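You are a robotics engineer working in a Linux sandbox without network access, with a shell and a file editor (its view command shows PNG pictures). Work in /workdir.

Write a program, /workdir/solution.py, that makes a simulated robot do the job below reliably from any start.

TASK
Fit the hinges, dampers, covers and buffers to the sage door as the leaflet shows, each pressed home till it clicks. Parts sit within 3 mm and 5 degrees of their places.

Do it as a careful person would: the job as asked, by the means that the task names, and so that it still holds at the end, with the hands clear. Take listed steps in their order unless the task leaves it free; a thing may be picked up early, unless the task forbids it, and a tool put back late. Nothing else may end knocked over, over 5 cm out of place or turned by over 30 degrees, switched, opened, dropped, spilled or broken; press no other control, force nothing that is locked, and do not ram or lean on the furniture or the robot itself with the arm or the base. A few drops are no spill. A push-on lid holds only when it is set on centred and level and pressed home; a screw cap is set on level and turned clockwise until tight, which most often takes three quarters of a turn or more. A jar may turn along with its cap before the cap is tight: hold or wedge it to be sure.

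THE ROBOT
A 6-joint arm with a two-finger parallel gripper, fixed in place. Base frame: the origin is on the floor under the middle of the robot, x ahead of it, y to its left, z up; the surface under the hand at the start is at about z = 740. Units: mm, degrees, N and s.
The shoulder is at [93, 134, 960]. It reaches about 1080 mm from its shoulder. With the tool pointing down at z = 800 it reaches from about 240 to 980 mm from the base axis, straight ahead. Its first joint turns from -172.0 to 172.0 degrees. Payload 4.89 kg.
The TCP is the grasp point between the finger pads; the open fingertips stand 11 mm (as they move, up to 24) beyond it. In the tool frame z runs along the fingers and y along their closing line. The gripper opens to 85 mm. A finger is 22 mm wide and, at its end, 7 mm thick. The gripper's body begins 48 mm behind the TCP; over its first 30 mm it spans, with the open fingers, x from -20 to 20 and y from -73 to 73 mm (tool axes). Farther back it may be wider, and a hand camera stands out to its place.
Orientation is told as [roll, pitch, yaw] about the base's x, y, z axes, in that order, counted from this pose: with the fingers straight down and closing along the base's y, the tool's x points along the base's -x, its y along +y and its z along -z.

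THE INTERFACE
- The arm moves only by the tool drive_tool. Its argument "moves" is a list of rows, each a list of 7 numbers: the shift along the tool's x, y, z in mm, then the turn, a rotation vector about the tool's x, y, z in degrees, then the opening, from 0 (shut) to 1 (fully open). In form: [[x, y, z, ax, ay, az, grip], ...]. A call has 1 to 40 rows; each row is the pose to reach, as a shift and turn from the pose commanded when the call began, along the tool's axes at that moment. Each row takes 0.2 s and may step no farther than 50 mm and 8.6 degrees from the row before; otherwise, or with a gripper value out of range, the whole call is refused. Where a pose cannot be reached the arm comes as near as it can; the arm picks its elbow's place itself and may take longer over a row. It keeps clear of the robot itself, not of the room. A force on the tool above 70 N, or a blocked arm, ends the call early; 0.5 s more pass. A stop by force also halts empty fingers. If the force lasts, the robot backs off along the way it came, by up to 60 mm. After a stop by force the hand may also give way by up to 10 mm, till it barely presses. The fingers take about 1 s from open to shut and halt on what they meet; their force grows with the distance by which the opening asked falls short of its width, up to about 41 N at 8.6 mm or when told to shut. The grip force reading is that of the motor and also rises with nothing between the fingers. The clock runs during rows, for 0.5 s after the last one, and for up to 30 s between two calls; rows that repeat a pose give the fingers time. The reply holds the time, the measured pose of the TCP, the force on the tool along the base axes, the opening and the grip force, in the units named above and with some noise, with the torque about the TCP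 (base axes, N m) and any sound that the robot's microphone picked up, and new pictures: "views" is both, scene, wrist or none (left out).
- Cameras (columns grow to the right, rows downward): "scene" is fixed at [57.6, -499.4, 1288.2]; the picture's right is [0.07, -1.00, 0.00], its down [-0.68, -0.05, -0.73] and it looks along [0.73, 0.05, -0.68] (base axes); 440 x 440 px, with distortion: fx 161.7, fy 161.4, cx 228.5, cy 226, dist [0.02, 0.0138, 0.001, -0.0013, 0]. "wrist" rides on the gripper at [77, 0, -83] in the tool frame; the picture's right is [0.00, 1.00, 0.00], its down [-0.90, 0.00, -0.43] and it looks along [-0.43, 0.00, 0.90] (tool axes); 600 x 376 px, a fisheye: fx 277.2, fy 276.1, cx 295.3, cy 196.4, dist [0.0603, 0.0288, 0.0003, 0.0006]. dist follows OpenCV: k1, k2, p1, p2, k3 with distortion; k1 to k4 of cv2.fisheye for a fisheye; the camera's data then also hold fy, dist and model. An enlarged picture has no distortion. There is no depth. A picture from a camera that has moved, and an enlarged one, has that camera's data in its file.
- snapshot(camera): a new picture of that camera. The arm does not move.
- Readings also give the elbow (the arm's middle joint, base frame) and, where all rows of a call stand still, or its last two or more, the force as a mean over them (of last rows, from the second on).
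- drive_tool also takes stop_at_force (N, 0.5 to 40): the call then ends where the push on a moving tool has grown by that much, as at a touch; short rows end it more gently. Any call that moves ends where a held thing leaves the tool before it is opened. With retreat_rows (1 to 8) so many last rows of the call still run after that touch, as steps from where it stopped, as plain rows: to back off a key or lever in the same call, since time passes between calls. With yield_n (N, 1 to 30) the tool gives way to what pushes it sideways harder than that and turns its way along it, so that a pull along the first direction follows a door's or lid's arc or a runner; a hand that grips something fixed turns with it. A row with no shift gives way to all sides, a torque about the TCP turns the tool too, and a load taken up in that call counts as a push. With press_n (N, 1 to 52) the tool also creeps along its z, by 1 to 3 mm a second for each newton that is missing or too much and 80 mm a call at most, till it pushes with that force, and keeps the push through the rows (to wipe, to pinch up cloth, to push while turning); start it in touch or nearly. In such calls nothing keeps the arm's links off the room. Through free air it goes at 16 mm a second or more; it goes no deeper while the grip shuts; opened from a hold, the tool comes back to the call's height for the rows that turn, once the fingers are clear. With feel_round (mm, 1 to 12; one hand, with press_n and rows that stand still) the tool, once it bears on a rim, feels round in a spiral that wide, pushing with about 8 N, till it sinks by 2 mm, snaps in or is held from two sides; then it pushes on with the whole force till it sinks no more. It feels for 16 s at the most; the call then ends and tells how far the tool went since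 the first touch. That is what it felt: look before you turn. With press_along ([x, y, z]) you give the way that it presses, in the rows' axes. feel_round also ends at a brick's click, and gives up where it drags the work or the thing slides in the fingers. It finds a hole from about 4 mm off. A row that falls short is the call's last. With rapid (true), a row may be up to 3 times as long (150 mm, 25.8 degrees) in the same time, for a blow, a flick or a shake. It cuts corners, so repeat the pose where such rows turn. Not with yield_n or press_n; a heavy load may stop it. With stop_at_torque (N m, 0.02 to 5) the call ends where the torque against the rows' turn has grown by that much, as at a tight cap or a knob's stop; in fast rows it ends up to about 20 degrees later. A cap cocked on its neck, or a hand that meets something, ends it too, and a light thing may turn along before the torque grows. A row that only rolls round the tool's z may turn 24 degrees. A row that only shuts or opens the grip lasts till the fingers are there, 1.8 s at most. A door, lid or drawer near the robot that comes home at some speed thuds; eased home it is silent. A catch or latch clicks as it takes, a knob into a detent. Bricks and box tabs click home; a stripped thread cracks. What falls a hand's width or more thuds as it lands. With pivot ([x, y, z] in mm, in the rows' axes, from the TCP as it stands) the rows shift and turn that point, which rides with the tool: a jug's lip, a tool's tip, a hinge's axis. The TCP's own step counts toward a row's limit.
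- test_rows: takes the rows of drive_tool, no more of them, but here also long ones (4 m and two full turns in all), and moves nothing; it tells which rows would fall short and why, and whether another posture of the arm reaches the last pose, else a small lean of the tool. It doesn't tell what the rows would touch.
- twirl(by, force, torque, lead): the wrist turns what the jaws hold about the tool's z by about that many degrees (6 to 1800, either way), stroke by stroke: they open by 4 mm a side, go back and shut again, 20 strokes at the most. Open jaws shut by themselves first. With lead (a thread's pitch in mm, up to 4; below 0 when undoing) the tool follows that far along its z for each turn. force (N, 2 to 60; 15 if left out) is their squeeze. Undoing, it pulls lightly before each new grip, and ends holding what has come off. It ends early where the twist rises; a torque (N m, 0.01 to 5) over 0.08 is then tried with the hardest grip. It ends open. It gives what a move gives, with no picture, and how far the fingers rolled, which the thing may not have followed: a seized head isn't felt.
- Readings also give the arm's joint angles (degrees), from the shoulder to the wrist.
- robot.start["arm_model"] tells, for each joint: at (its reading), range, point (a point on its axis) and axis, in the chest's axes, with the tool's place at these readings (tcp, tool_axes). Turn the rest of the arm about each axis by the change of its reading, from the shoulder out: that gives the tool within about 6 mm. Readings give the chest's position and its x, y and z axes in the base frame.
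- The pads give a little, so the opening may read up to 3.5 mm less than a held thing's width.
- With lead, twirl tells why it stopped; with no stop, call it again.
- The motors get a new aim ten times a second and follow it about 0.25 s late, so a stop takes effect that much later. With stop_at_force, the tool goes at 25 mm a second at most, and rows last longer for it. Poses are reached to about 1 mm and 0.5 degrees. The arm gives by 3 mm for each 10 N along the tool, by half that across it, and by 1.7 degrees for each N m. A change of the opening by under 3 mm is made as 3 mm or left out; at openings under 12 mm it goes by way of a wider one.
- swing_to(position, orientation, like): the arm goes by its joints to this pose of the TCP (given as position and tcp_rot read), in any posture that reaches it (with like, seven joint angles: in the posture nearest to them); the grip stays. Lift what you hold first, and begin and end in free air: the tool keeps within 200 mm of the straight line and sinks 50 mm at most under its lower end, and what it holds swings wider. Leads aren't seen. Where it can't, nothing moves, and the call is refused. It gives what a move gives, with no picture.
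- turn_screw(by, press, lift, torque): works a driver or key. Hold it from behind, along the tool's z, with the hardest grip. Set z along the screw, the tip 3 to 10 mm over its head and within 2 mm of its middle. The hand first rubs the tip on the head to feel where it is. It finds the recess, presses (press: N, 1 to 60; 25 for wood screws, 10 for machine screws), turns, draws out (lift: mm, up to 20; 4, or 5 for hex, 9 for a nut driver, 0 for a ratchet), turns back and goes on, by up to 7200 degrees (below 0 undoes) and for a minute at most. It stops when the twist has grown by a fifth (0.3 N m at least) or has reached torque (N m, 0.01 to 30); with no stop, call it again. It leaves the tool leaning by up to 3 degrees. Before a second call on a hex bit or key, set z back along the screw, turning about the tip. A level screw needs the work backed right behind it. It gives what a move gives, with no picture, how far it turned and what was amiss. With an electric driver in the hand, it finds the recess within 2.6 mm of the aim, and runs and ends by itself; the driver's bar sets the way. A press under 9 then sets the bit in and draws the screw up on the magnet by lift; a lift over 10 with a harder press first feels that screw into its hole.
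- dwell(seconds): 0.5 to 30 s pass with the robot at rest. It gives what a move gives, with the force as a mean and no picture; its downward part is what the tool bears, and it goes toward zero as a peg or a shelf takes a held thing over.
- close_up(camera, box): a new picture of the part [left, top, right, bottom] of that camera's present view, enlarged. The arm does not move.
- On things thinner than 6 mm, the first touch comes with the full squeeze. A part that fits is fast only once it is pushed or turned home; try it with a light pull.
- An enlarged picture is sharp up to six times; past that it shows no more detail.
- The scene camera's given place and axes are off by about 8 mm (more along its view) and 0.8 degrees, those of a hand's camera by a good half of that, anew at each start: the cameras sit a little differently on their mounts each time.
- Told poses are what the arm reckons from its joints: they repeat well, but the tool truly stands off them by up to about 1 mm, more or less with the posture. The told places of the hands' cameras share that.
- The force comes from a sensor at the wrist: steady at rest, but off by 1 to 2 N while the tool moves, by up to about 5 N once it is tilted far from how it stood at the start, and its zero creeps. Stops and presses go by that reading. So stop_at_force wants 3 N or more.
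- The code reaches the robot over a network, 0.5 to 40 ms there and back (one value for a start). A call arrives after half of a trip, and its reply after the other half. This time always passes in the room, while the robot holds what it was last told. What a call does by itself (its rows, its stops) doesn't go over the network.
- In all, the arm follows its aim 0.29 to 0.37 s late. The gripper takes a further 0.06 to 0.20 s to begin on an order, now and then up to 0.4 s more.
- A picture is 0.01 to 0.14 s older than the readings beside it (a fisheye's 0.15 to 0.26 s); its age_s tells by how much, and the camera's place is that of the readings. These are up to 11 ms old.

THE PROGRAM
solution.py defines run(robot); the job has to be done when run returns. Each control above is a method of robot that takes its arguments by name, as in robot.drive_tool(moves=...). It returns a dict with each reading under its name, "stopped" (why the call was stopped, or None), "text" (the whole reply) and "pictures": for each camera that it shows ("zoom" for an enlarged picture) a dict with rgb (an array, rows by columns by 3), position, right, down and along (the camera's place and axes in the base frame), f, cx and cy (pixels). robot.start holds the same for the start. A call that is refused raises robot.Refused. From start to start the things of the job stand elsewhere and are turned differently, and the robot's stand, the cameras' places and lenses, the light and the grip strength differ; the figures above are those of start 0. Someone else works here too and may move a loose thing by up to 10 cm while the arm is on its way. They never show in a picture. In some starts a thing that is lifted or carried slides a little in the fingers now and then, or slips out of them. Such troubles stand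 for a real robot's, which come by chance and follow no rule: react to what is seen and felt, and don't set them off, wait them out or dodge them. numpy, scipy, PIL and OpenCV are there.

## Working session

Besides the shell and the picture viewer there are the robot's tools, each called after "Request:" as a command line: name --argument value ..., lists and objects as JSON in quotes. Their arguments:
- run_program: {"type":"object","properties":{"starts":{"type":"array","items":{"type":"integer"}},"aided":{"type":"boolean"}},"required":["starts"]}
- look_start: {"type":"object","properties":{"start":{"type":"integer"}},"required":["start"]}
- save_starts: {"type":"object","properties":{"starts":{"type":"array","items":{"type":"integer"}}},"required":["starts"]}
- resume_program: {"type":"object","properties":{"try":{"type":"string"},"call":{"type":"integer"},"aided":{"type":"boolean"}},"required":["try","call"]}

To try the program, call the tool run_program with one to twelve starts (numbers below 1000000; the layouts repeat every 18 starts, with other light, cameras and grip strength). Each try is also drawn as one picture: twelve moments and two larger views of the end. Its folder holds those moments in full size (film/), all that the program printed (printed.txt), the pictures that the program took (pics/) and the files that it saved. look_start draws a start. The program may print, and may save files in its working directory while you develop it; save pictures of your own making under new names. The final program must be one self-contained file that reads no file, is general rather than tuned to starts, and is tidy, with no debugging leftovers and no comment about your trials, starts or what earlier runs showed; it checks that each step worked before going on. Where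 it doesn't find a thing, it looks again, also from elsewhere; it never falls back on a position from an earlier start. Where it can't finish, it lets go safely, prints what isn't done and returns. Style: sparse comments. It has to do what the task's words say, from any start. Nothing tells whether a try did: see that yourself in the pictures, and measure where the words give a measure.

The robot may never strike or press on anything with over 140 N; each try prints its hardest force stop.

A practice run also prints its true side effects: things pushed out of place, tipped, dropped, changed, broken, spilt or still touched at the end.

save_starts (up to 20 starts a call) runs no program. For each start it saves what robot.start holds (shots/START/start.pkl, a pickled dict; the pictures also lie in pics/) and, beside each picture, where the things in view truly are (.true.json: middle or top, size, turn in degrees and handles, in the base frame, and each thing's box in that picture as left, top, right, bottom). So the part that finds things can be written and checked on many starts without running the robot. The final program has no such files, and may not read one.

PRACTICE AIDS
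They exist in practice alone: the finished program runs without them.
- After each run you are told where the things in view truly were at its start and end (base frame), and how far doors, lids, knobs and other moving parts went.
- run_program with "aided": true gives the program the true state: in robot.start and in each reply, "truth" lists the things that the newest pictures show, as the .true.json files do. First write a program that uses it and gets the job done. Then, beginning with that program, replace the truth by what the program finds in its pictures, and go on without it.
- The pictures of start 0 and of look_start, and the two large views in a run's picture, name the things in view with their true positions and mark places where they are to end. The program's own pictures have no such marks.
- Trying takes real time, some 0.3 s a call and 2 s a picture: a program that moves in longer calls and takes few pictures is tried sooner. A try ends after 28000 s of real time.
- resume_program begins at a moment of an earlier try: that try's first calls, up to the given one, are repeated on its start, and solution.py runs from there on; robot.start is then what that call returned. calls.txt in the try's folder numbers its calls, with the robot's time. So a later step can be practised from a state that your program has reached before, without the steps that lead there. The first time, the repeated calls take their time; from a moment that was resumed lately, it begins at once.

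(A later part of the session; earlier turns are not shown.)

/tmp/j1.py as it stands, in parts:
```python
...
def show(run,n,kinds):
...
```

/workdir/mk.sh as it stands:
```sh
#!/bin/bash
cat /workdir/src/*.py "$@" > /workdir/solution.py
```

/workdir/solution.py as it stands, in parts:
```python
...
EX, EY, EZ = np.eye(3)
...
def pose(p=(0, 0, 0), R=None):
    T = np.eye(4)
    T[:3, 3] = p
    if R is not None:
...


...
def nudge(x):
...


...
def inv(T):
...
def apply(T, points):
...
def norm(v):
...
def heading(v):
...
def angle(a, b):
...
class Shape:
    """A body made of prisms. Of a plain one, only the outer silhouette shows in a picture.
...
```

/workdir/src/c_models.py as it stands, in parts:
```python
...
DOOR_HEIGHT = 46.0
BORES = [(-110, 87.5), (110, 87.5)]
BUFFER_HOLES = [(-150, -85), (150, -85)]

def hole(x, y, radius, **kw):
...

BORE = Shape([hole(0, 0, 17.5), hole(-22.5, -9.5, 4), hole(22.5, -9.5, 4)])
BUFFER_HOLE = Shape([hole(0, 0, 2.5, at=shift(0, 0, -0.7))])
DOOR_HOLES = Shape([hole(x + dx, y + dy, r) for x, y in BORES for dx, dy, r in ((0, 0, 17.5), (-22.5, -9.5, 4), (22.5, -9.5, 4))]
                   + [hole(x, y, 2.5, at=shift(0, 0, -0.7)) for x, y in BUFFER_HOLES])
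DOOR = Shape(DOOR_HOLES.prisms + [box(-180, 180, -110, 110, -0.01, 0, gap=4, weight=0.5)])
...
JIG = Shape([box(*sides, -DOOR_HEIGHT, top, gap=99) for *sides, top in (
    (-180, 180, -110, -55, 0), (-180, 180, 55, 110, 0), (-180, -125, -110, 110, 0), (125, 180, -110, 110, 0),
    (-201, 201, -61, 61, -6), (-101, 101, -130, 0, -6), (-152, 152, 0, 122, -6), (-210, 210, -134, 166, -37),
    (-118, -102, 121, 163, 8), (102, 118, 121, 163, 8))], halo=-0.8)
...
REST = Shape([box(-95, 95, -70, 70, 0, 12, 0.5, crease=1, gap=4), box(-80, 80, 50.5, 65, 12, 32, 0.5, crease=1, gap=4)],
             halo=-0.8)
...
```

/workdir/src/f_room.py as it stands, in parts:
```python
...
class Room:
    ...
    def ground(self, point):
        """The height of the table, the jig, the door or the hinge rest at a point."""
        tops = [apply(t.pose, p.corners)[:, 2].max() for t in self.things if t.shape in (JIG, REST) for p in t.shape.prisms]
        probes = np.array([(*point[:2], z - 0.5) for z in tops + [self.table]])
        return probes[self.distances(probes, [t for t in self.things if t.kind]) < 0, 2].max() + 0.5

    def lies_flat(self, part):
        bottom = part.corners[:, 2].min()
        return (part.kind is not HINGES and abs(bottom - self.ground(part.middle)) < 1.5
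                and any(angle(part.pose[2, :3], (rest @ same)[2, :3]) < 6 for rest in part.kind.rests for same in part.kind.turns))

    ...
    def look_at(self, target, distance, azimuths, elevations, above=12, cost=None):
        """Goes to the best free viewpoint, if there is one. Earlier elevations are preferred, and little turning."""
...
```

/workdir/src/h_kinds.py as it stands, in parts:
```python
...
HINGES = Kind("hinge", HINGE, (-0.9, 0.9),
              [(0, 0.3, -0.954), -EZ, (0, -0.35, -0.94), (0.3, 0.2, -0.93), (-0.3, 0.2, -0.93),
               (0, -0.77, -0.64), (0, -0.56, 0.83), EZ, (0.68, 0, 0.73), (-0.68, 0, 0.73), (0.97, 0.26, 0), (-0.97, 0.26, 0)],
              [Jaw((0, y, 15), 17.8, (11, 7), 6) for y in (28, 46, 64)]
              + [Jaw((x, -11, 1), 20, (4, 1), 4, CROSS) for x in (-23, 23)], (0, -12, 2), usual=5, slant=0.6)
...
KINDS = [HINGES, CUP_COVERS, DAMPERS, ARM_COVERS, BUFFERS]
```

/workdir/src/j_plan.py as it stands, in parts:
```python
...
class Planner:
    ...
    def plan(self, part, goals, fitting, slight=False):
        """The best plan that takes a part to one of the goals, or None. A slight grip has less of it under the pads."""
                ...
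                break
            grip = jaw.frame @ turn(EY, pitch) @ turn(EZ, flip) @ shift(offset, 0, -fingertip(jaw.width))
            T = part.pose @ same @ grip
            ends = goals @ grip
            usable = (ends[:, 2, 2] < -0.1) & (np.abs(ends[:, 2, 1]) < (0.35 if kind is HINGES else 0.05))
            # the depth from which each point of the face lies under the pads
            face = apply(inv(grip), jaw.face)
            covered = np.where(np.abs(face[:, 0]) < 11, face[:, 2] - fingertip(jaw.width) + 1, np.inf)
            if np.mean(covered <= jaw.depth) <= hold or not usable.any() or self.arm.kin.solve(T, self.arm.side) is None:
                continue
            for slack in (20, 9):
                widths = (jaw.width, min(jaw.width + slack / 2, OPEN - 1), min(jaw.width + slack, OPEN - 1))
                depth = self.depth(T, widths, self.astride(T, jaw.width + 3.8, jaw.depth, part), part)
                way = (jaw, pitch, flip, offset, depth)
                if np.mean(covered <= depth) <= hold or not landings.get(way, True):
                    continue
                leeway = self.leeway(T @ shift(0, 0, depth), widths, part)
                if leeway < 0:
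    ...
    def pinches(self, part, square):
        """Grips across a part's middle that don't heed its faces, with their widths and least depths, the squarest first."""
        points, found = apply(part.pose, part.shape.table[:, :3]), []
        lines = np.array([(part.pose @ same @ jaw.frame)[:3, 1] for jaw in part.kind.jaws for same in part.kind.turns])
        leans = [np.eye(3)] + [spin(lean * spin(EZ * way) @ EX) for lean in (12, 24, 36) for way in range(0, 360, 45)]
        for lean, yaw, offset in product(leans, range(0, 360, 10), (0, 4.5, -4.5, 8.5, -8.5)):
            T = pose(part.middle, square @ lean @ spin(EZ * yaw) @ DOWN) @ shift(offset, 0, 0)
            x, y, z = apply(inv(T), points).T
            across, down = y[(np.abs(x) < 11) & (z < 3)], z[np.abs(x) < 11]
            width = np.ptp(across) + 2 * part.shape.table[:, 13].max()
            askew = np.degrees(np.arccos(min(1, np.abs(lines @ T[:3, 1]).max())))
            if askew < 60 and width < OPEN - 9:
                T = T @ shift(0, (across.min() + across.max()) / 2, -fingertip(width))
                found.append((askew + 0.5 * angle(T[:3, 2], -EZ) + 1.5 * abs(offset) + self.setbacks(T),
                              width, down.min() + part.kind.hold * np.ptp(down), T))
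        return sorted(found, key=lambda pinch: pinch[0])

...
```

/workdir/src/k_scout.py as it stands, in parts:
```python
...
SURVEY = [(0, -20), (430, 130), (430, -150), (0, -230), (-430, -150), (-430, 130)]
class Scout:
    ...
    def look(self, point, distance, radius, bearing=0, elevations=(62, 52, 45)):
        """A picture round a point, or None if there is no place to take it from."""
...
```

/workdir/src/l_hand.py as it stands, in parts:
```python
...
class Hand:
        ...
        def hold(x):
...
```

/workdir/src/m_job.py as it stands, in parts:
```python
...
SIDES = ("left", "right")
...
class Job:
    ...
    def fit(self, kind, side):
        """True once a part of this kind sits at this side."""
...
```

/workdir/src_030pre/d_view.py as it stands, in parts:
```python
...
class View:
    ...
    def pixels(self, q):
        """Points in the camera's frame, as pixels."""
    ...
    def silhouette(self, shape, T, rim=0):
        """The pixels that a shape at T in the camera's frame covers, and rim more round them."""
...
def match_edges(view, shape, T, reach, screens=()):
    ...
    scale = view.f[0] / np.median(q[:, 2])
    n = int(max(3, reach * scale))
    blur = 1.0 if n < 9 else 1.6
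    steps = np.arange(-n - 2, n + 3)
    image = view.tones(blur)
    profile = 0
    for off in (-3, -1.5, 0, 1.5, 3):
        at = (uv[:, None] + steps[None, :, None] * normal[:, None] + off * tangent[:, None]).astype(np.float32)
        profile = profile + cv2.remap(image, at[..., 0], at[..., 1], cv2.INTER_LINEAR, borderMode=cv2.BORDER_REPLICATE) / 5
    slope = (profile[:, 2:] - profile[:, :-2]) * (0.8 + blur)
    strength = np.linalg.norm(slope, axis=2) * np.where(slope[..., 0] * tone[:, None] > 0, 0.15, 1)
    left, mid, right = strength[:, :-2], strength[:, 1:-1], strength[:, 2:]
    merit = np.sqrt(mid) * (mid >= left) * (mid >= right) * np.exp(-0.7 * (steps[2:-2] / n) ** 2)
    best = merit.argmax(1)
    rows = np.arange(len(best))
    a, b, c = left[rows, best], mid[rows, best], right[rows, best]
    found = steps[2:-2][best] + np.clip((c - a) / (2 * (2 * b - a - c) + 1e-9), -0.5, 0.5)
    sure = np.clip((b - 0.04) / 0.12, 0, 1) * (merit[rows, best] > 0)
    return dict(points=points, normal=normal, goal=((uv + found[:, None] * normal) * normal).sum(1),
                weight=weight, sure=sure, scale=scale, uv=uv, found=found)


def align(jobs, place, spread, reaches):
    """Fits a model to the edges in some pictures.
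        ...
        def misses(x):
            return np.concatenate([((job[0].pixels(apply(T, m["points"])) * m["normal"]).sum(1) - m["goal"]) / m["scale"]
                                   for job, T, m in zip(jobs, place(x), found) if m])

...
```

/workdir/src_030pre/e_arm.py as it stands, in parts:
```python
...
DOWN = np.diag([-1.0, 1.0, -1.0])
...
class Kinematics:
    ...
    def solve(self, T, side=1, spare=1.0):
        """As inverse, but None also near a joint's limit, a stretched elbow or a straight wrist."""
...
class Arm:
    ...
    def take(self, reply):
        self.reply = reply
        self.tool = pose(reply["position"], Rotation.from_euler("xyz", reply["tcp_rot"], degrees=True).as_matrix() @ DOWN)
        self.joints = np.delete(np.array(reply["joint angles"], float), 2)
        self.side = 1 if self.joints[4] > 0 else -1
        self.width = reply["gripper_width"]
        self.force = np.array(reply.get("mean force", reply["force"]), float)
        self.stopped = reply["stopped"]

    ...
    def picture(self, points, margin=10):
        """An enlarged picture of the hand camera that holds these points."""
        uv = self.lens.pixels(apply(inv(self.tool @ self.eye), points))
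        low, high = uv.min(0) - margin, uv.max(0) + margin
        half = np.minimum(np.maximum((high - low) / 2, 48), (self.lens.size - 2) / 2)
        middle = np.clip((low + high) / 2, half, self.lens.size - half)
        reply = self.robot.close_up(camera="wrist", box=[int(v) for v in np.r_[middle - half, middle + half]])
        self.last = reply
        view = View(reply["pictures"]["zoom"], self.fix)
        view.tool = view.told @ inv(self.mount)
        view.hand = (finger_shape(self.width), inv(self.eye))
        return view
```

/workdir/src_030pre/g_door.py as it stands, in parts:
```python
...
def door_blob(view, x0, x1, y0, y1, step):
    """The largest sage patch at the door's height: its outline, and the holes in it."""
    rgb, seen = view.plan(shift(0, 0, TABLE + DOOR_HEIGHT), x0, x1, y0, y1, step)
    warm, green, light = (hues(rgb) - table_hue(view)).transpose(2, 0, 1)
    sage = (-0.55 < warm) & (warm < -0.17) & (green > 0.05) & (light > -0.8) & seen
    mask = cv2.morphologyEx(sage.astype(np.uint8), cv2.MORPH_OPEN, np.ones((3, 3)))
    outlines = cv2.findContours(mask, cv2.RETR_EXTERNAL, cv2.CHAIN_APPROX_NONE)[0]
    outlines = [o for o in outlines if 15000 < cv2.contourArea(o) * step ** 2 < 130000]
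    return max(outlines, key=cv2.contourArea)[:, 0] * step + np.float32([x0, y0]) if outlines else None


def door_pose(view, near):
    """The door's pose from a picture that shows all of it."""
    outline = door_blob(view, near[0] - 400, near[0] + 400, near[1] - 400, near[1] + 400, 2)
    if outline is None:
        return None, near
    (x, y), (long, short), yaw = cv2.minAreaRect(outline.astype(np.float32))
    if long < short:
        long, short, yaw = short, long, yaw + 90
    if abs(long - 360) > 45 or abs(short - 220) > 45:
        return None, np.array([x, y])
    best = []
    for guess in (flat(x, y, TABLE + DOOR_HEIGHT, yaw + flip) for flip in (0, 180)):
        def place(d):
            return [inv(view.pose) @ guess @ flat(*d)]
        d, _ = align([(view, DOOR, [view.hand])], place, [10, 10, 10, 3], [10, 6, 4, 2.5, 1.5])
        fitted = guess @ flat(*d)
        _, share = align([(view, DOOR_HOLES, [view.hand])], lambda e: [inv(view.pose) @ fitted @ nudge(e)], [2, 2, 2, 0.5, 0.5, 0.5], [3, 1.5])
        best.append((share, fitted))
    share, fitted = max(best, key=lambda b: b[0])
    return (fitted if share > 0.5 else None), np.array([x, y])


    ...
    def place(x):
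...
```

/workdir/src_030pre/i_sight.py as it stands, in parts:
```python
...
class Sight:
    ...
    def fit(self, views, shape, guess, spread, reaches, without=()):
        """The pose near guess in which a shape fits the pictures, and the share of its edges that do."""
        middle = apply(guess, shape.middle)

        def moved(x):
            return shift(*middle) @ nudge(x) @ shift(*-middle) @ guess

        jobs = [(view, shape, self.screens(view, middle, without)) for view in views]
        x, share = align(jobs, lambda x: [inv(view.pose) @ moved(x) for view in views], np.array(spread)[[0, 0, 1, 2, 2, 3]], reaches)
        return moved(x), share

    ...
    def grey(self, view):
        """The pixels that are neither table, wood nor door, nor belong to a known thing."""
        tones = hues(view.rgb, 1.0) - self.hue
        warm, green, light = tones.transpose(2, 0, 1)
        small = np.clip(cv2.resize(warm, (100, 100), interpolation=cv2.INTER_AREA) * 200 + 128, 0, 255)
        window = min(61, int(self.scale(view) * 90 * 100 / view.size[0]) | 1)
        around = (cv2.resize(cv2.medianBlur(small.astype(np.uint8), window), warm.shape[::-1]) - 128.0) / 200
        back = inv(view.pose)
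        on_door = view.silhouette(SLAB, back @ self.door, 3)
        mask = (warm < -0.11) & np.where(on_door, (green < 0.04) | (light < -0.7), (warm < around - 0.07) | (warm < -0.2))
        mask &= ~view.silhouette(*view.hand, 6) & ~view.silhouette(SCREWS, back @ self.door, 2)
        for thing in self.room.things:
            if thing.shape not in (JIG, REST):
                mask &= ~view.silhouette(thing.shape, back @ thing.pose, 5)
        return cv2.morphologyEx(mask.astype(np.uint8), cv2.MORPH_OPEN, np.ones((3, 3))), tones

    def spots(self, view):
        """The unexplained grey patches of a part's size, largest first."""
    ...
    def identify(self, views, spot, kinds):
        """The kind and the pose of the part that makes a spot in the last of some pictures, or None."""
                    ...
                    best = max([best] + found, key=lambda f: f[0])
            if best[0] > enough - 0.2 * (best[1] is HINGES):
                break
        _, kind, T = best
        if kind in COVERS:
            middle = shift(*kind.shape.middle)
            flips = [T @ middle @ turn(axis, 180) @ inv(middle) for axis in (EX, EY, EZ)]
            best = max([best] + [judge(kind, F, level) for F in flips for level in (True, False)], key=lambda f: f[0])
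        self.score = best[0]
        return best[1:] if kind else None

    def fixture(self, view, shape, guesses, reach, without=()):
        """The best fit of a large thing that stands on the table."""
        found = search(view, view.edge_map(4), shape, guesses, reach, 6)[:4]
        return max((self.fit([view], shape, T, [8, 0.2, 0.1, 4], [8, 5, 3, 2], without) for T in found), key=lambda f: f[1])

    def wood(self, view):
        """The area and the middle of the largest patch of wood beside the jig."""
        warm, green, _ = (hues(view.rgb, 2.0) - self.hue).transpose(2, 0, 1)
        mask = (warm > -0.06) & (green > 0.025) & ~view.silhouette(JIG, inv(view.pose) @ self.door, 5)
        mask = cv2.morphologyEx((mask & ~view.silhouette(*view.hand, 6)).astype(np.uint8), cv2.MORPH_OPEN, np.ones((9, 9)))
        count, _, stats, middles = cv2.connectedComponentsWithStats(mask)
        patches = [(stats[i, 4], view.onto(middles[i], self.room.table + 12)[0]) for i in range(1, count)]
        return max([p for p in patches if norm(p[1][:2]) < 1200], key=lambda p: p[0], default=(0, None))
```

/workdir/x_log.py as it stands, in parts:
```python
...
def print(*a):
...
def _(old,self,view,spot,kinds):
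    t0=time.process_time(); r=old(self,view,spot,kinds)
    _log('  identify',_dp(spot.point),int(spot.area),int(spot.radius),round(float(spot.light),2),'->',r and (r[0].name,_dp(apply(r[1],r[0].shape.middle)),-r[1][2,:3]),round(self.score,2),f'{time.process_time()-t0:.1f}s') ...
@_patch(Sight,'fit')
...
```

```bash
cd /workdir; cat src/k_scout.py src/l_hand.py src/m_job.py
```

```text
# ---------------------------------------------------------------- keeping stock

BEHIND = Shape([box(-400, 400, 190, 600, -DOOR_HEIGHT, 230, gap=999)])
SURVEY = [(0, -20), (430, 130), (430, -150), (0, -230), (-430, -150), (-430, 130)]


class Scout:
    """Looks about, and keeps the room's list of things true."""

    def __init__(self, arm, room):
        self.arm, self.room = arm, room
        self.inspected = []
        room.table = TABLE + 200
        door, first = find_door(arm, room)
        room.table = TABLE
        door = shift(0, 0, TABLE + DOOR_HEIGHT - door[2, 3]) @ door
        jig, self.rest, self.leaflet = room.add(JIG, door), None, room.add(BEHIND, door)
        self.door = calibrate(arm, room, feel_door(arm, room, door), first)
        room.table = self.door[2, 3] - DOOR_HEIGHT
        jig.move(self.door)
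        self.sight = Sight(arm, room, self.door, table_hue(first))

    def look(self, point, distance, radius, bearing=0, elevations=(62, 52, 45)):
        """A picture round a point, or None if there is no place to take it from."""
        ahead = heading(point) + bearing
        there = self.room.look_at(point, distance, ahead + np.array([0, 25, -25, 50, -50, 80, -80]), elevations, 11,
                                  cost=lambda azimuth: abs(azimuth - ahead))
        return self.arm.picture(ring(point, radius)) if there else None

    def complete(self):
        return all(len(self.room.parts(kind)) >= 2 for kind in KINDS)

    def find_leaflet(self):
        """Swaps the space that is kept free behind the door for the leaflet's true place."""
        guesses = [self.door @ flat(0, 320, -DOOR_HEIGHT, a) for a in range(-39, 40, 3)]
        for bearing in (0, 20, -20):
            if not self.room.look_at(apply(self.door, [0, 200, 0]), 450, [heading(self.door[:3, 1]) + bearing], [55, 45], 8):
                continue
            view = self.arm.picture(ring(apply(self.door, [0, 250, 50]), 330))
            T, share = self.sight.fixture(view, LEAFLET, guesses, 170, [self.leaflet])
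            if share > 0.38:
                self.room.things.remove(self.leaflet)
                self.leaflet = self.room.add(LEAFLET, T, doubt=4)
                return

    def find_rest(self, views):
        point = max((self.sight.wood(view) for view in views), key=lambda patch: patch[0])[1]
        for bearing in () if point is None else (0, 40, -40):
            view = self.look(point, 330, 170, bearing)
            if view:
                guesses = [flat(*point[:2], self.room.table, a) for a in range(0, 360, 4)]
                T, share = self.sight.fixture(view, REST, guesses, 70)
                if share > 0.42:
                    self.rest = self.room.add(REST, T)
                    return

    def survey(self, bearing):
        views = [self.look(apply(self.door, [x, y, -DOOR_HEIGHT]), 400, 240, bearing, (70, 60, 50, 45)) for x, y in SURVEY]
        views = [view for view in views if view]
        if views and not self.rest:
            self.find_rest(views)
        if self.leaflet.shape is BEHIND:
            self.find_leaflet()
        self.gather(views)

    def gather(self, views):
        """Looks closely at the likeliest spots in some pictures, until all parts are known."""
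        def rank(spot):
            x, y, _ = np.abs(apply(inv(self.door), spot.point))
            return x > 580 or y > 335, not spot.whole, spot.area < 90

        visited = []
        for spot in sorted((spot for view in views for spot in self.sight.spots(view)), key=rank):
            known = any(t.distances(spot.point[None])[0] < 12 for t in self.room.things if t.kind)
            if not self.complete() and not known and all(norm(spot.point - point) > 30 for point in visited):
                visited.append(spot.point)
                self.inspect(spot.point)

    def inspect(self, point):
        """Takes stock of the parts at a point from two sides, and from a third if something stays unexplained."""
        def unexplained(view):
            return [s for s in self.sight.spots(view) if s.area > 60 and norm(s.point - point) < 50 + s.radius]

        earlier = sum(norm(point - other) < 25 for other in self.inspected)
        self.inspected.append(point)
        views = []
        for bearing in np.roll((0, 65, -65), -earlier):
            view = self.look(point, 220, 80, bearing)
            if not view:
                continue
            views = views[-1:] + [view] if unexplained(view) else [view] + views[-1:]
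            found = self.take_stock(views) if len(views) > 1 else []
            left = unexplained(views[-1])
            if not left or self.complete() or any(part.distances(point[None])[0] < 25 for part in found):
                return
            point = left[0].point

    def take_stock(self, views):
        """Adds the parts that close pictures newly show, and returns them."""
        found, tried = [], []
        while True:
            spots = [s for s in self.sight.spots(views[-1]) if s.whole and all(norm(s.point - p) > 4 for p in tried)]
            if not spots:
                return found
            tried.append(spots[0].point)
            match = self.sight.identify(views, spots[0], [k for k in KINDS if sum(t.fitted for t in self.room.parts(k)) < 2])
            if match:
                kind, T = match
                middle = apply(T, kind.shape.middle)[None]
                if all(t.distances(middle)[0] > 2 for t in self.room.things if t.kind):
                    found.append(self.room.add(kind.shape, T, kind))

    def restock(self, kind):
        """Follows up the parts that were lost from sight, and searches until there is a loose one of a kind."""
        leads, self.room.leads = self.room.leads, []
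        for point in leads:
            self.inspect(point)
            for bearing in (0, 60):
                view = None if self.complete() else self.look(point, 340, 190, bearing)
                if view:
                    self.gather([view])
        for bearing in (0, 35, -35):
            if leads and not bearing and not self.complete() or all(part.fitted for part in self.room.parts(kind)):
                self.survey(bearing)


# ---------------------------------------------------------------- handling parts

# a part this high over its seat is ready to snap in; one above STUCK bears on a rim
READY, STUCK = 1.8, 3.2
SPIRAL = np.array([0.53 * np.sqrt(s) * np.array([np.cos(3.7 * np.sqrt(s)), np.sin(3.7 * np.sqrt(s))])
                   for s in range(1, 43)]).reshape(-1, 6, 2)


class Hand:
    """Picks parts up, sets them down and presses them home."""

    def __init__(self, arm, room, sight, planner):
        self.arm, self.room, self.sight, self.planner = arm, room, sight, planner
        self.source, self.width, self.doubt = None, 0, None

    def holds(self):
        return max(0.8, self.width - 3.8) < self.arm.width < self.width + 2.5

    def rise(self, by):
        self.arm.follow(self.arm.line(shift(0, 0, by) @ self.arm.aim, 20))

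    def lower(self, goal):
        """Goes level to over goal, and straight down to it."""
        arm = self.arm
        arm.follow(arm.line(shift(0, 0, arm.aim[2, 3] - goal[2, 3]) @ goal, 20))
        if not arm.follow(arm.line(goal, 5), stop_at_force=8) and not arm.follow(arm.line(goal, 2), stop_at_force=8):
            raise Trouble("something is in the way")

    def touch(self, goal, beyond, force):
        """Goes gently down to goal and beyond, till the tool bears on something. Returns its height over goal."""
        arm = self.arm
        for _ in range(3):
            before = arm.tool[2, 3]
            free = arm.follow(arm.line(shift(0, 0, -beyond) @ goal, 2), stop_at_force=force)
            if free or arm.tool[2, 3] < goal[2, 3] + 2 or arm.tool[2, 3] > before - 0.7:
                break
        return arm.tool[2, 3] - goal[2, 3]

    def push(self, force, rows=None):
        self.arm.drive(rows or [self.arm.aim] * 5, press_n=force, press_along=[float(v) for v in -self.arm.aim[2, :3]])

    def feel_floor(self, part, plan):
        """How much higher than reckoned the surface under a part is, or None if the fingers can't tell."""
        arm, goal = self.arm, part.pose @ plan.grip
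        tips = hand_balls(arm.width)[hand_balls(arm.width)[:, 3] == 0, :3]
        down = shift(0, 0, self.room.ground(part.middle) - apply(goal, tips)[:, 2].min()) @ goal
        if not self.room.lies_flat(part) or self.planner.leeway(shift(0, 0, GAP) @ down, [arm.width], part) < 0:
            return None
        error = self.touch(down, 4.5, 3) - 0.2
        if error > 2.5:
            raise Trouble("something is under the fingers")
        return error if arm.stopped else None

    def pick(self, part, plan):
        """Takes a part up. False if the picture from just above it calls for a new plan."""
        arm, room = self.arm, self.room
        planned = part.pose @ plan.grip
        room.travel(shift(0, 0, 38) @ planned, plan.opening)
        view = arm.picture(part.corners, 20)
        if not self.sight.refit(view, part):
            room.lose(part)
            raise Trouble(f"the {part.kind.name} isn't where it was")
        change = twist(inv(planned) @ part.pose @ plan.grip)
        if norm(change[:3]) > 3 or norm(change[3:]) > 6:
            return False
        try:
            self.lower(shift(0, 0, 5) @ part.pose @ plan.grip)
            error = self.feel_floor(part, plan)
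        except Trouble:
            room.lose(part)
            raise
        if error is not None:
            part.move(self.sight.fit([view], part.shape, shift(0, 0, error) @ part.pose, LYING, CLOSING[1:], [part])[0])
        arm.follow(arm.line(part.pose @ plan.grip, 2))
        arm.follow([arm.aim], 0)
        self.source, self.width = arm.tool, min(plan.width, arm.width) if plan.purpose == "free" else plan.width
        if not self.holds():
            arm.follow([arm.aim], plan.opening)
            room.lose(part)
            raise Trouble(f"the fingers missed the {part.kind.name}")
        # the jaws centre and square the part, and leave it as it lay in their own plane
        pads = shift(0, 0, fingertip(plan.width) - 5)
        off = twist(inv(arm.tool @ pads) @ part.pose @ plan.grip @ pads) * [1, 0, 1, 0, 1, 0]
        room.things.remove(part)
        room.held, room.hold = part, pads @ nudge(off) @ inv(plan.grip @ pads)
        self.doubt = [1.5, 0.8, 1.5 if error is None else 0.3, 0.6, 1.5, 1]
        self.rise(30)
        self.check_hold()
        return True

    def check_hold(self):
        if not self.holds():
            raise Trouble(f"the {self.room.held.kind.name} slipped out")

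    def let_go(self):
        """Opens the fingers and lifts them clear. Returns the part, which is then in the room's list again."""
        arm, room, part = self.arm, self.room, self.room.held
        part.move(arm.tool @ room.hold)
        room.things.append(part)
        room.held = None
        arm.follow([arm.aim], self.width + RELEASE)
        self.rise(40)
        return part

    def set_down(self, goal, place):
        """Sets the held part down at place, with the tool at goal."""
        self.room.travel(shift(0, 0, 30) @ goal)
        self.check_hold()
        self.lower(shift(0, 0, 8) @ goal)
        self.touch(goal, 8, 3)
        self.let_go().move(place)

    def back_off(self):
        """Leaves the hand empty and in free air."""
        arm, room, part = self.arm, self.room, self.room.held
        if not part:
            return self.rise(30)
        if self.holds():
            try:
                self.rise(30)
                self.set_down(self.source, part.pose)
            except Trouble:
                while self.holds() and arm.tool[2, 3] > room.table and not arm.stopped:
                    self.touch(shift(0, 0, -40) @ arm.tool, 0, 4)
        if room.held:
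            self.let_go()
        room.lose(part)

    def hover(self, goal, depth):
        """Goes to where the camera sees both the held part and its seat."""
        arm, room = self.arm, self.room
        for back, rise in product((30, 15, 0), depth + np.array([24, 30, 36, 16])):
            T = pose(rise * EZ - back * goal[:3, 0] * [1, 1, 0]) @ goal
            q = arm.kin.solve(T, arm.side, 0.7)
            if q is not None and room.clearance(q, room.balls(arm.width)) > 8:
                break
        else:
            raise Trouble("no room over the seat")
        # parts are carried over the door, not over the gap behind it
        door = self.sight.door
        behind = apply(inv(door), T[:3, 3])[1]
        via = pose(15 * EZ - behind * door[:3, 1]) @ T
        q = arm.kin.solve(via, arm.side, 0.7)
        if behind > 0 and q is not None and room.clearance(q, room.balls(arm.width)) > 8:
            room.travel(via)
        room.travel(T)

    def regard(self, view):
        """Corrects the held part's place in the fingers from a picture."""
        room = self.room
        pads = shift(0, 0, fingertip(self.width) - 5)

        def hold(x):
            return pads @ nudge(x) @ inv(pads) @ room.hold

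        def fit(doubt, reaches):
            return align([(view, room.held.shape, [view.hand])], lambda x: [inv(self.arm.eye) @ hold(x)], doubt, reaches)

        # either it is where it was gripped, or it has slid down
        down = -view.tool[2, :3]
        x, share = fit(self.doubt, CLOSING)
        slid, slid_share = fit(np.hypot(self.doubt, np.r_[4 * down, 0, 3, 0]), (5,) + CLOSING)
        if slid[:3] @ down > 1.2 and slid_share > share - 0.03 or slid_share > share + 0.15:
            x, share = slid, slid_share
        if share < (0.7 if room.held.kind in COVERS else 0.45):
            raise Trouble(f"the {room.held.kind.name} has shifted in the fingers")
        room.hold = hold(x)

    def settle(self, goal):
        """Feels round under a light push till the held part sinks. Returns its height over the seat."""
        arm, k = self.arm, 0
        centre, height = goal[:2, 3], arm.tool[2, 3] - goal[2, 3]

        def slide(offsets):
            self.push(6, [pose([*(centre + xy), arm.aim[2, 3]], goal[:3, :3]) for xy in offsets])
            self.check_hold()
            return arm.tool[2, 3] - goal[2, 3]

        if height <= READY:
            return height
        while height > READY and k < (len(SPIRAL) if height > STUCK else 2):
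            now = slide(SPIRAL[k])
            k += 1
            if now < max(height - 0.8, READY):
                centre, height, k = arm.tool[:2, 3], now, 0
        return slide(np.zeros((3, 2)))

    def press_home(self, forces, clicks):
        """Pushes ever harder till the count of clicks grows, then eases off."""
        for force in forces:
            if self.arm.clicks == clicks:
                self.push(force)
        self.push(2)

    def insert(self, mark, seat):
        """Fits the held part at seat, a pose in the frame of mark. Returns it once it has clicked home."""
        arm, room, part = self.arm, self.room, self.room.held
        depth = -part.shape.corners[:, 2].min()
        self.hover(mark.pose @ seat @ inv(room.hold), depth)
        self.check_hold()
        view = arm.picture(np.vstack([apply(arm.tool @ room.hold, part.shape.corners), mark.corners]), 16)
        self.regard(view)
        if part.kind is CUP_COVERS and self.sight.back_to_front(view, view.tool @ room.hold):
            part.twins = []
            return self.set_down(self.source, part.pose @ turn(EZ, 180))
        self.sight.locate(view, mark)
        goal, clicks = mark.pose @ seat @ inv(room.hold), arm.clicks
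        self.lower(shift(0, 0, depth + 4) @ goal)
        self.touch(goal, 2, 4)
        if arm.clicks == clicks and self.settle(goal) > STUCK:
            raise Trouble(f"the {part.kind.name} didn't find its seat")
        # a hinge is held by its arm, and would tip under a push from there
        self.press_home(() if part.kind is HINGES else (16, 23, 29), clicks)
        self.let_go()
        T, share = self.sight.fit([arm.picture(part.corners, 20)], part.shape, part.pose, LOOSE, CLOSING, [part])
        part.move(T if share > 0.4 else part.pose)
        if arm.clicks == clicks:
            if share < 0.4 or norm(part.middle[:2] - apply(mark.pose @ seat, part.shape.middle)[:2]) > 3:
                room.lose(part)
                raise Trouble(f"the {part.kind.name} left its seat")
            self.press(part, mark.pose @ seat)
        part.move(mark.pose @ seat)
        part.fitted = True
        return part

    def press(self, part, seat):
        """Presses a part home with the shut fingertips."""
        arm, clicks = self.arm, self.arm.clicks
        for lean, yaw in product((0, 8, -8, 16, -16), (0, 180, 90, -90)):
            goal = (seat @ shift(*part.kind.spot) @ turn(EZ, yaw) @ GRIP @ turn(EY, lean)
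                    @ shift(11 * np.sign(lean), 0, -fingertip(0)))
            if self.planner.leeway(goal, [0], part) >= 0:
                break
        else:
            raise Trouble(f"no way to press the {part.kind.name}")
        self.room.travel(shift(0, 0, 30) @ goal, 0)
        self.lower(shift(0, 0, 7) @ goal)
        self.touch(goal, 2, 5)
        self.press_home((27, 35, 45), clicks)
        self.rise(35)
        if arm.clicks == clicks:
            raise Trouble(f"the {part.kind.name} didn't click")


# ---------------------------------------------------------------- the job

SIDES = ("left", "right")
STAGES = [(0, 0, -6), (0, -82, 0), (-60, -5, -6), (60, -5, -6), (-70, -82, 0), (70, -82, 0)]


class Job:
    def __init__(self, arm, room):
        self.arm, self.room = arm, room
        self.scout = Scout(arm, room)
        self.planner = Planner(arm, room)
        self.hand = Hand(arm, room, self.scout.sight, self.planner)
        self.hinges = [None, None]

    def mark(self, kind, side):
        """What a part is fitted to: a hole in the door, or a hinge."""
        if kind is HINGES:
            return Thing(BORE, self.scout.door @ shift(*BORES[side], 0))
        if kind is BUFFERS:
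            return Thing(BUFFER_HOLE, self.scout.door @ shift(*BUFFER_HOLES[side], 0))
        return self.hinges[side]

    def stages(self, part):
        """The places on the door that are free to lay a part down."""
        others = [t for t in self.room.things if t.kind and t is not part]
        return [p for p in apply(self.scout.door, STAGES) if all(t.distances(p[None])[0] > 50 for t in others)]

    def places(self, part, stage, rest):
        """The ways in which a part can lie at a stage on a given side, other than as it lies now."""
        kind, found = part.kind, []
        for yaw in range(0, 360, 30):
            T = flat(*stage, heading(self.scout.door[:3, 0]) + yaw) @ rest
            corners = apply(T, kind.shape.corners)
            feet = corners[corners[:, 2] < stage[2] + 3] - 4 * EZ
            borne = self.room.distances(feet).max() < 0 and self.room.distances(corners, [part]).min() > -0.5
            if borne and min(norm(twist(inv(part.pose @ same) @ T)) for same in kind.turns) > 70:
                found.append(T)
        return found

    def regrip(self, part):
        """A plan that lays a part down handier: the usual way up, nearer to that, or at least elsewhere."""
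        kind, stages = part.kind, self.stages(part)
        now = np.argmin([min(norm((rest @ same)[2, :3] - part.pose[2, :3]) for same in kind.turns) for rest in kind.rests])
        for rest in kind.rests[:1] + kind.rests[kind.usual:now + 1]:
            choices = [places for places in (self.places(part, stage, rest) for stage in stages) if places]
            for slight, places in product((False, True), choices[:2]):
                plan = self.planner.plan(part, places, False, slight)
                if plan:
                    return plan
        return None

    def rescue(self, part):
        stages = [stage for stage in self.stages(part) if norm(stage - part.middle) > 30]
        return self.planner.rescue(part, pose(stages[0], self.scout.door[:3, :3])) if stages else None

    def choose(self, kind, seat):
        """A loose part and the plan for it. One that lies in the way comes first."""
        loose = [t for t in self.room.things if t.kind and not t.fitted]
        near = [t for t in loose if t.distances(apply(seat, kind.shape.corners)).min() < 25]
        for parts, method in product((near, loose), (lambda part: self.planner.plan(part, [seat], True), self.regrip, self.rescue)):
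            options = [(part, method(part)) for part in parts if part.kind is kind]
            if any(plan for _, plan in options):
                return min((option for option in options if option[1]), key=lambda option: option[1].cost)
        for part in loose:
            if part.kind is kind or part in near:
                self.room.lose(part)
        raise Lacking(f"no {kind.name} to be had")

    def attempt(self, kind, side):
        """Takes one part up and fits it, or lays it down for a better grip. Returns it if it is fitted."""
        self.scout.restock(kind)
        mark = self.mark(kind, side)
        part, plan = self.choose(kind, mark.pose @ kind.seat)
        grip = part.pose @ plan.grip
        try:
            if not self.hand.pick(part, plan):
                return None
            if plan.purpose == "fit":
                return self.hand.insert(mark, inv(mark.pose) @ plan.goal)
            self.hand.set_down(plan.goal @ plan.grip, plan.goal)
        except Trouble:
            self.planner.failed.append(grip)
            raise
        if plan.purpose == "free":
            self.room.lose(part)
        return None

    def fit(self, kind, side):
        """True once a part of this kind sits at this side."""
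        patience = 20 if self.mark(kind, side) else 0
        while patience > 0:
            patience -= 1
            try:
                part = self.attempt(kind, side)
            except (Trouble, self.arm.robot.Refused) as trouble:
                print(f"{SIDES[side]} {kind.name}: {trouble}")
                self.hand.back_off()
                patience -= 4 * isinstance(trouble, Lacking)
                continue
            if part:
                if kind is HINGES:
                    self.hinges[side] = part
                return True
        return False


def run(robot):
    arm = Arm(robot)
    room = Room(arm)
    todo = list(product(KINDS, (0, 1)))
    try:
        job = Job(arm, room)
        for kind, side in list(todo):
            if job.fit(kind, side):
                todo.remove((kind, side))
        room.look_at(job.scout.door[:3, 3], 400, [heading(job.scout.door[:3, 3])], [70, 60, 50])
    except (Trouble, robot.Refused) as trouble:
        print(trouble)
        arm.follow(arm.line(shift(0, 0, 60) @ arm.tool))
    print("not fitted: " + ", ".join(f"{SIDES[side]} {kind.name}" for kind, side in todo) if todo else "all parts are fitted")
```

```bash
cd /workdir; cp -r src src_033pre; awk 'length>120{print FILENAME":"FNR": "length}' src/*.py; grep -n '"found"\|"uv"\|\.last\b\|\.score\b' *.py | grep -v solution.py | cut -c1-160; cat x_drop.py
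```

```text
src/c_models.py:17: 129
src/d_view.py:109: 123
src/d_view.py:140: 121
src/e_arm.py:127: 122
src/f_room.py:74: 124
src/f_room.py:81: 131
src/g_door.py:48: 143
src/h_kinds.py:44: 126
src/i_sight.py:36: 134
src/i_sight.py:84: 122
src/i_sight.py:168: 124
src/i_sight.py:174: 123
src/j_plan.py:95: 121
src/j_plan.py:119: 125
src/k_scout.py:37: 125
src/k_scout.py:58: 123
src/k_scout.py:106: 125
src/l_hand.py:157: 121
src/m_job.py:43: 123
src/m_job.py:60: 132
src/m_job.py:120: 126
x2.py:24:        arm.robot.snapshot(camera='scene'); arm.last=arm.robot.snapshot(camera='wrist'); t=truth(arm,name,c); print('moved',t)
x4.py:6:        t=arm.last['truth']; t=t['things'] if isinstance(t,dict) else t
x_dev.py:42:    t=arm.last['truth']; t=t['things'] if isinstance(t,dict) else t
x_k.py:24:        arm.robot.snapshot(camera='scene'); arm.last=arm.robot.snapshot(camera='wrist'); t=truth(arm,name,c); print('moved',t)
x_log.py:34:    pickle.dump(dict(told=v.told,rgb=v.rgb,f=v.f,centre=v.centre,tool=v.tool,width=arm.width,mount=arm.mount,fix=arm.fix,truth=arm.last.get('truth')
x_log.py:56:    _log('  identify',_dp(spot.point),int(spot.area),int(spot.radius),round(float(spot.light),2),'->',r and (r[0].name,_dp(apply(r[1],r[0].shape.mid


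# ---- dev only: lets go of carried parts on purpose, to practise finding them again
_R=dict(rng=None,done=set(),key=None,armed=False)
@_patch(Job,'fit')
def _(old,self,kind,side):
    _R['key']=(kind.name,side); return old(self,kind,side)
@_patch(Room,'travel')
def _(old,self,goal,opening=None):
    if _R['rng'] is None: _R['rng']=np.random.default_rng(int(abs(self.arm.robot.start['position'][0])*10))
    far=norm(goal[:3,3]-self.arm.tool[:3,3])>60
    if 'truth' in self.arm.robot.start and self.held and far and _R['key'] not in _R['done']:
        _R['done'].add(_R['key']); _R['armed']=_R['rng'].random()<(0.5 if self.held.kind is HINGES else 0.9)
    return old(self,goal,opening)
@_patch(Arm,'drive')
def _(old,self,poses,opening=None,**o):
    if not _R['armed']: return old(self,poses,opening,**o)
    _R['armed']=False; cut=int(_R['rng'].integers(1,max(2,len(poses)-3))); poses=poses[:cut+3]; back=inv(self.aim)
    rows=[[*map(float,twist(back@T)),(0 if k<cut else min(85,self.width+14))/OPEN] for k,T in enumerate(poses)]
    _D['calls']+=1; self.take(self.robot.drive_tool(moves=rows)); self.aim=self.tool
    _log('DROP',_D['room'].held.kind.name,'at',_dp(self.tool[:3,3]),'row',cut)
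    old(self,[self.aim]*3,min(85,self.width+14)); old(self,[self.aim]*3,0); self.stopped='test drop'
    return False
```

```bash
cd /workdir; cat > /tmp/tidy.py <<'EOF'
import re
def sub(f,a,b):
    p='/workdir/'+f; s=open(p).read(); assert s.count(a)==1,(f,a,s.count(a)); open(p,'w').write(s.replace(a,b))
sub('src/c_models.py','''DOOR_HOLES = Shape([hole(x + dx, y + dy, r) for x, y in BORES for dx, dy, r in ((0, 0, 17.5), (-22.5, -9.5, 4), (22.5, -9.5, 4))]
''','''DOOR_HOLES = Shape([hole(x + dx, y + dy, r) for x, y in BORES for dx, dy, r in BORE_HOLES]
''')
sub('src/c_models.py','''BORE = Shape([hole(0, 0, 17.5), hole(-22.5, -9.5, 4), hole(22.5, -9.5, 4)])''','''BORE = Shape([hole(*h) for h in BORE_HOLES])''')
sub('src/c_models.py','''BUFFER_HOLES = [(-150, -85), (150, -85)]''','''BORE_HOLES = [(0, 0, 17.5), (-22.5, -9.5, 4), (22.5, -9.5, 4)]
BUFFER_HOLES = [(-150, -85), (150, -85)]''')
sub('src/d_view.py','''        profile = profile + cv2.remap(image, at[..., 0], at[..., 1], cv2.INTER_LINEAR, borderMode=cv2.BORDER_REPLICATE) / 5''',
'''        profile += cv2.remap(image, at[..., 0], at[..., 1], cv2.INTER_LINEAR, borderMode=cv2.BORDER_REPLICATE) / 5''')
sub('src/d_view.py','''weight=weight, sure=sure, scale=scale, uv=uv, found=found)''','''weight=weight, sure=sure, scale=scale)''')
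sub('src/d_view.py','''            return np.concatenate([((job[0].pixels(apply(T, m["points"])) * m["normal"]).sum(1) - m["goal"]) / m["scale"]
                                   for job, T, m in zip(jobs, place(x), found) if m])''',
'''            return np.concatenate([((view.pixels(apply(T, m["points"])) * m["normal"]).sum(1) - m["goal"]) / m["scale"]
                                   for (view, _, _), T, m in zip(jobs, place(x), found) if m])''')
sub('src/e_arm.py','''        self.tool = pose(reply["position"], Rotation.from_euler("xyz", reply["tcp_rot"], degrees=True).as_matrix() @ DOWN)''',
'''        R = Rotation.from_euler("xyz", reply["tcp_rot"], degrees=True).as_matrix()
        self.tool = pose(reply["position"], R @ DOWN)''')
sub('src/e_arm.py','''        self.last = reply
''','')
sub('src/f_room.py','''        tops = [apply(t.pose, p.corners)[:, 2].max() for t in self.things if t.shape in (JIG, REST) for p in t.shape.prisms]''',
'''        stands = [t for t in self.things if t.shape in (JIG, REST)]
        tops = [apply(t.pose, p.corners)[:, 2].max() for t in stands for p in t.shape.prisms]''')
sub('src/f_room.py','''        bottom = part.corners[:, 2].min()
        return (part.kind is not HINGES and abs(bottom - self.ground(part.middle)) < 1.5
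                and any(angle(part.pose[2, :3], (rest @ same)[2, :3]) < 6 for rest in part.kind.rests for same in part.kind.turns))''',
'''        kind, bottom = part.kind, part.corners[:, 2].min()
        return (kind is not HINGES and abs(bottom - self.ground(part.middle)) < 1.5
                and any(angle(part.pose[2, :3], (rest @ same)[2, :3]) < 6 for rest in kind.rests for same in kind.turns))''')
sub('src/g_door.py','''        _, share = align([(view, DOOR_HOLES, [view.hand])], lambda e: [inv(view.pose) @ fitted @ nudge(e)], [2, 2, 2, 0.5, 0.5, 0.5], [3, 1.5])''',
'''        _, share = align([(view, DOOR_HOLES, [view.hand])], lambda e: [inv(view.pose) @ fitted @ nudge(e)],
                         [2, 2, 2, 0.5, 0.5, 0.5], [3, 1.5])''')
sub('src/g_door.py','''"""The largest sage patch at the door's height: its outline, and the holes in it."""''','''"""The outline of the largest sage patch at the door's height, or None."""''')
sub('src/g_door.py','''"""The door's pose from a picture that shows all of it."""''','''"""The door's pose, if a picture shows all of it, and the middle of what it does show."""''')
sub('src/h_kinds.py','''               (0, -0.77, -0.64), (0, -0.56, 0.83), EZ, (0.68, 0, 0.73), (-0.68, 0, 0.73), (0.97, 0.26, 0), (-0.97, 0.26, 0)],''',
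'''               (0, -0.77, -0.64), (0, -0.56, 0.83), EZ, (0.68, 0, 0.73), (-0.68, 0, 0.73),
               (0.97, 0.26, 0), (-0.97, 0.26, 0)],''')
sub('src/i_sight.py','''        x, share = align(jobs, lambda x: [inv(view.pose) @ moved(x) for view in views], np.array(spread)[[0, 0, 1, 2, 2, 3]], reaches)''',
'''        spread = np.array(spread)[[0, 0, 1, 2, 2, 3]]
        x, share = align(jobs, lambda x: [inv(view.pose) @ moved(x) for view in views], spread, reaches)''')
sub('src/i_sight.py','''        mask = (warm < -0.11) & np.where(on_door, (green < 0.04) | (light < -0.7), (warm < around - 0.07) | (warm < -0.2))''',
'''        not_door, not_table = (green < 0.04) | (light < -0.7), (warm < around - 0.07) | (warm < -0.2)
        mask = (warm < -0.11) & np.where(on_door, not_door, not_table)''')
sub('src/i_sight.py','''        return max((self.fit([view], shape, T, [8, 0.2, 0.1, 4], [8, 5, 3, 2], without) for T in found), key=lambda f: f[1])''',
'''        fits = [self.fit([view], shape, T, [8, 0.2, 0.1, 4], [8, 5, 3, 2], without) for T in found]
        return max(fits, key=lambda f: f[1])''')
sub('src/i_sight.py','''        mask = cv2.morphologyEx((mask & ~view.silhouette(*view.hand, 6)).astype(np.uint8), cv2.MORPH_OPEN, np.ones((9, 9)))''',
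'''        mask &= ~view.silhouette(*view.hand, 6)
        mask = cv2.morphologyEx(mask.astype(np.uint8), cv2.MORPH_OPEN, np.ones((9, 9)))''')
sub('src/i_sight.py','''        self.score = best[0]
''','')
sub('src/j_plan.py','''            if np.mean(covered <= jaw.depth) <= hold or not usable.any() or self.arm.kin.solve(T, self.arm.side) is None:
                continue''','''            if np.mean(covered <= jaw.depth) <= hold or not usable.any():
                continue
            if self.arm.kin.solve(T, self.arm.side) is None:
                continue''')
sub('src/j_plan.py','''"""Grips across a part's middle that don't heed its faces, with their widths and least depths, the squarest first."""''',
'''"""Grips across a part's middle that don't heed its faces, with widths and least depths, the squarest first."""''')
sub('src/k_scout.py','''            if not self.room.look_at(apply(self.door, [0, 200, 0]), 450, [heading(self.door[:3, 1]) + bearing], [55, 45], 8):''',
'''            azimuth = heading(self.door[:3, 1]) + bearing
            if not self.room.look_at(apply(self.door, [0, 200, 0]), 450, [azimuth], [55, 45], 8):''')
sub('src/k_scout.py','''        views = [self.look(apply(self.door, [x, y, -DOOR_HEIGHT]), 400, 240, bearing, (70, 60, 50, 45)) for x, y in SURVEY]
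''','''        points = apply(self.door, [(x, y, -DOOR_HEIGHT) for x, y in SURVEY])
        views = [self.look(point, 400, 240, bearing, (70, 60, 50, 45)) for point in points]
''')
sub('src/k_scout.py','''            match = self.sight.identify(views, spots[0], [k for k in KINDS if sum(t.fitted for t in self.room.parts(k)) < 2])''',
'''            kinds = [kind for kind in KINDS if sum(t.fitted for t in self.room.parts(kind)) < 2]
            match = self.sight.identify(views, spots[0], kinds)''')
sub('src/l_hand.py','''            return align([(view, room.held.shape, [view.hand])], lambda x: [inv(self.arm.eye) @ hold(x)], doubt, reaches)''',
'''            jobs = [(view, room.held.shape, [view.hand])]
            return align(jobs, lambda x: [inv(self.arm.eye) @ hold(x)], doubt, reaches)''')
sub('src/m_job.py','''        now = np.argmin([min(norm((rest @ same)[2, :3] - part.pose[2, :3]) for same in kind.turns) for rest in kind.rests])''',
'''        up = part.pose[2, :3]
        now = np.argmin([min(norm((rest @ same)[2, :3] - up) for same in kind.turns) for rest in kind.rests])''')
sub('src/m_job.py','''        for parts, method in product((near, loose), (lambda part: self.planner.plan(part, [seat], True), self.regrip, self.rescue)):''',
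'''        methods = (lambda part: self.planner.plan(part, [seat], True), self.regrip, self.rescue)
        for parts, method in product((near, loose), methods):''')
sub('src/m_job.py','''    print("not fitted: " + ", ".join(f"{SIDES[side]} {kind.name}" for kind, side in todo) if todo else "all parts are fitted")''',
'''    undone = ", ".join(f"{SIDES[side]} {kind.name}" for kind, side in todo)
    print(f"not fitted: {undone}" if undone else "all parts are fitted")''')
sub('x_log.py',",truth=arm.last.get('truth')",",truth=None")
sub('x_log.py',"round(self.score,2),","")
EOF
python3 /tmp/tidy.py; awk 'length>120{print FILENAME":"FNR": "length}' src/*.py; ./mk.sh; python3 - <<'EOF'
import ast,collections
s=open('/workdir/solution.py').read(); t=ast.parse(s)
names=collections.Counter()
for n in ast.walk(t):
    if isinstance(n,ast.Name) and isinstance(n.ctx,ast.Load): names[n.id]+=1
    if isinstance(n,ast.Attribute) and isinstance(n.ctx,ast.Load): names[n.attr]+=1
for n in ast.walk(t):
    if isinstance(n,(ast.FunctionDef,ast.ClassDef)) and not names[n.name] and not n.name.startswith('__'): print('def',n.name)
    if isinstance(n,ast.Name) and isinstance(n.ctx,ast.Store) and not names[n.id] and n.id!='_': print('var',n.id,n.lineno)
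    if isinstance(n,ast.Attribute) and isinstance(n.ctx,ast.Store) and not names[n.attr]: print('attr',n.attr,n.lineno)
# per-function unused locals/args
for f in ast.walk(t):
    if isinstance(f,ast.FunctionDef):
        loads={n.id for n in ast.walk(f) if isinstance(n,ast.Name) and isinstance(n.ctx,ast.Load)}
        st={n.id for n in ast.walk(f) if isinstance(n,ast.Name) and isinstance(n.ctx,ast.Store)}|{a.arg for a in f.args.args}
        u=st-loads-{'_','self'}
        if u: print(f.name,u)
EOF
```

```text
src/f_room.py:82: 121
def run
```

```bash
cd /workdir; python3 - <<'EOF'
p='src/f_room.py'; s=open(p).read()
a='''        kind, bottom = part.kind, part.corners[:, 2].min()
        return (kind is not HINGES and abs(bottom - self.ground(part.middle)) < 1.5
                and any(angle(part.pose[2, :3], (rest @ same)[2, :3]) < 6 for rest in kind.rests for same in kind.turns))'''
b='''        kind, bottom, up = part.kind, part.corners[:, 2].min(), part.pose[2, :3]
        return (kind is not HINGES and abs(bottom - self.ground(part.middle)) < 1.5
                and any(angle(up, (rest @ same)[2, :3]) < 6 for rest in kind.rests for same in kind.turns))'''
assert a in s; open(p,'w').write(s.replace(a,b))
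EOF
./mk.sh x_log.py; python3 -c "import solution"
```

```text
(no output)
```

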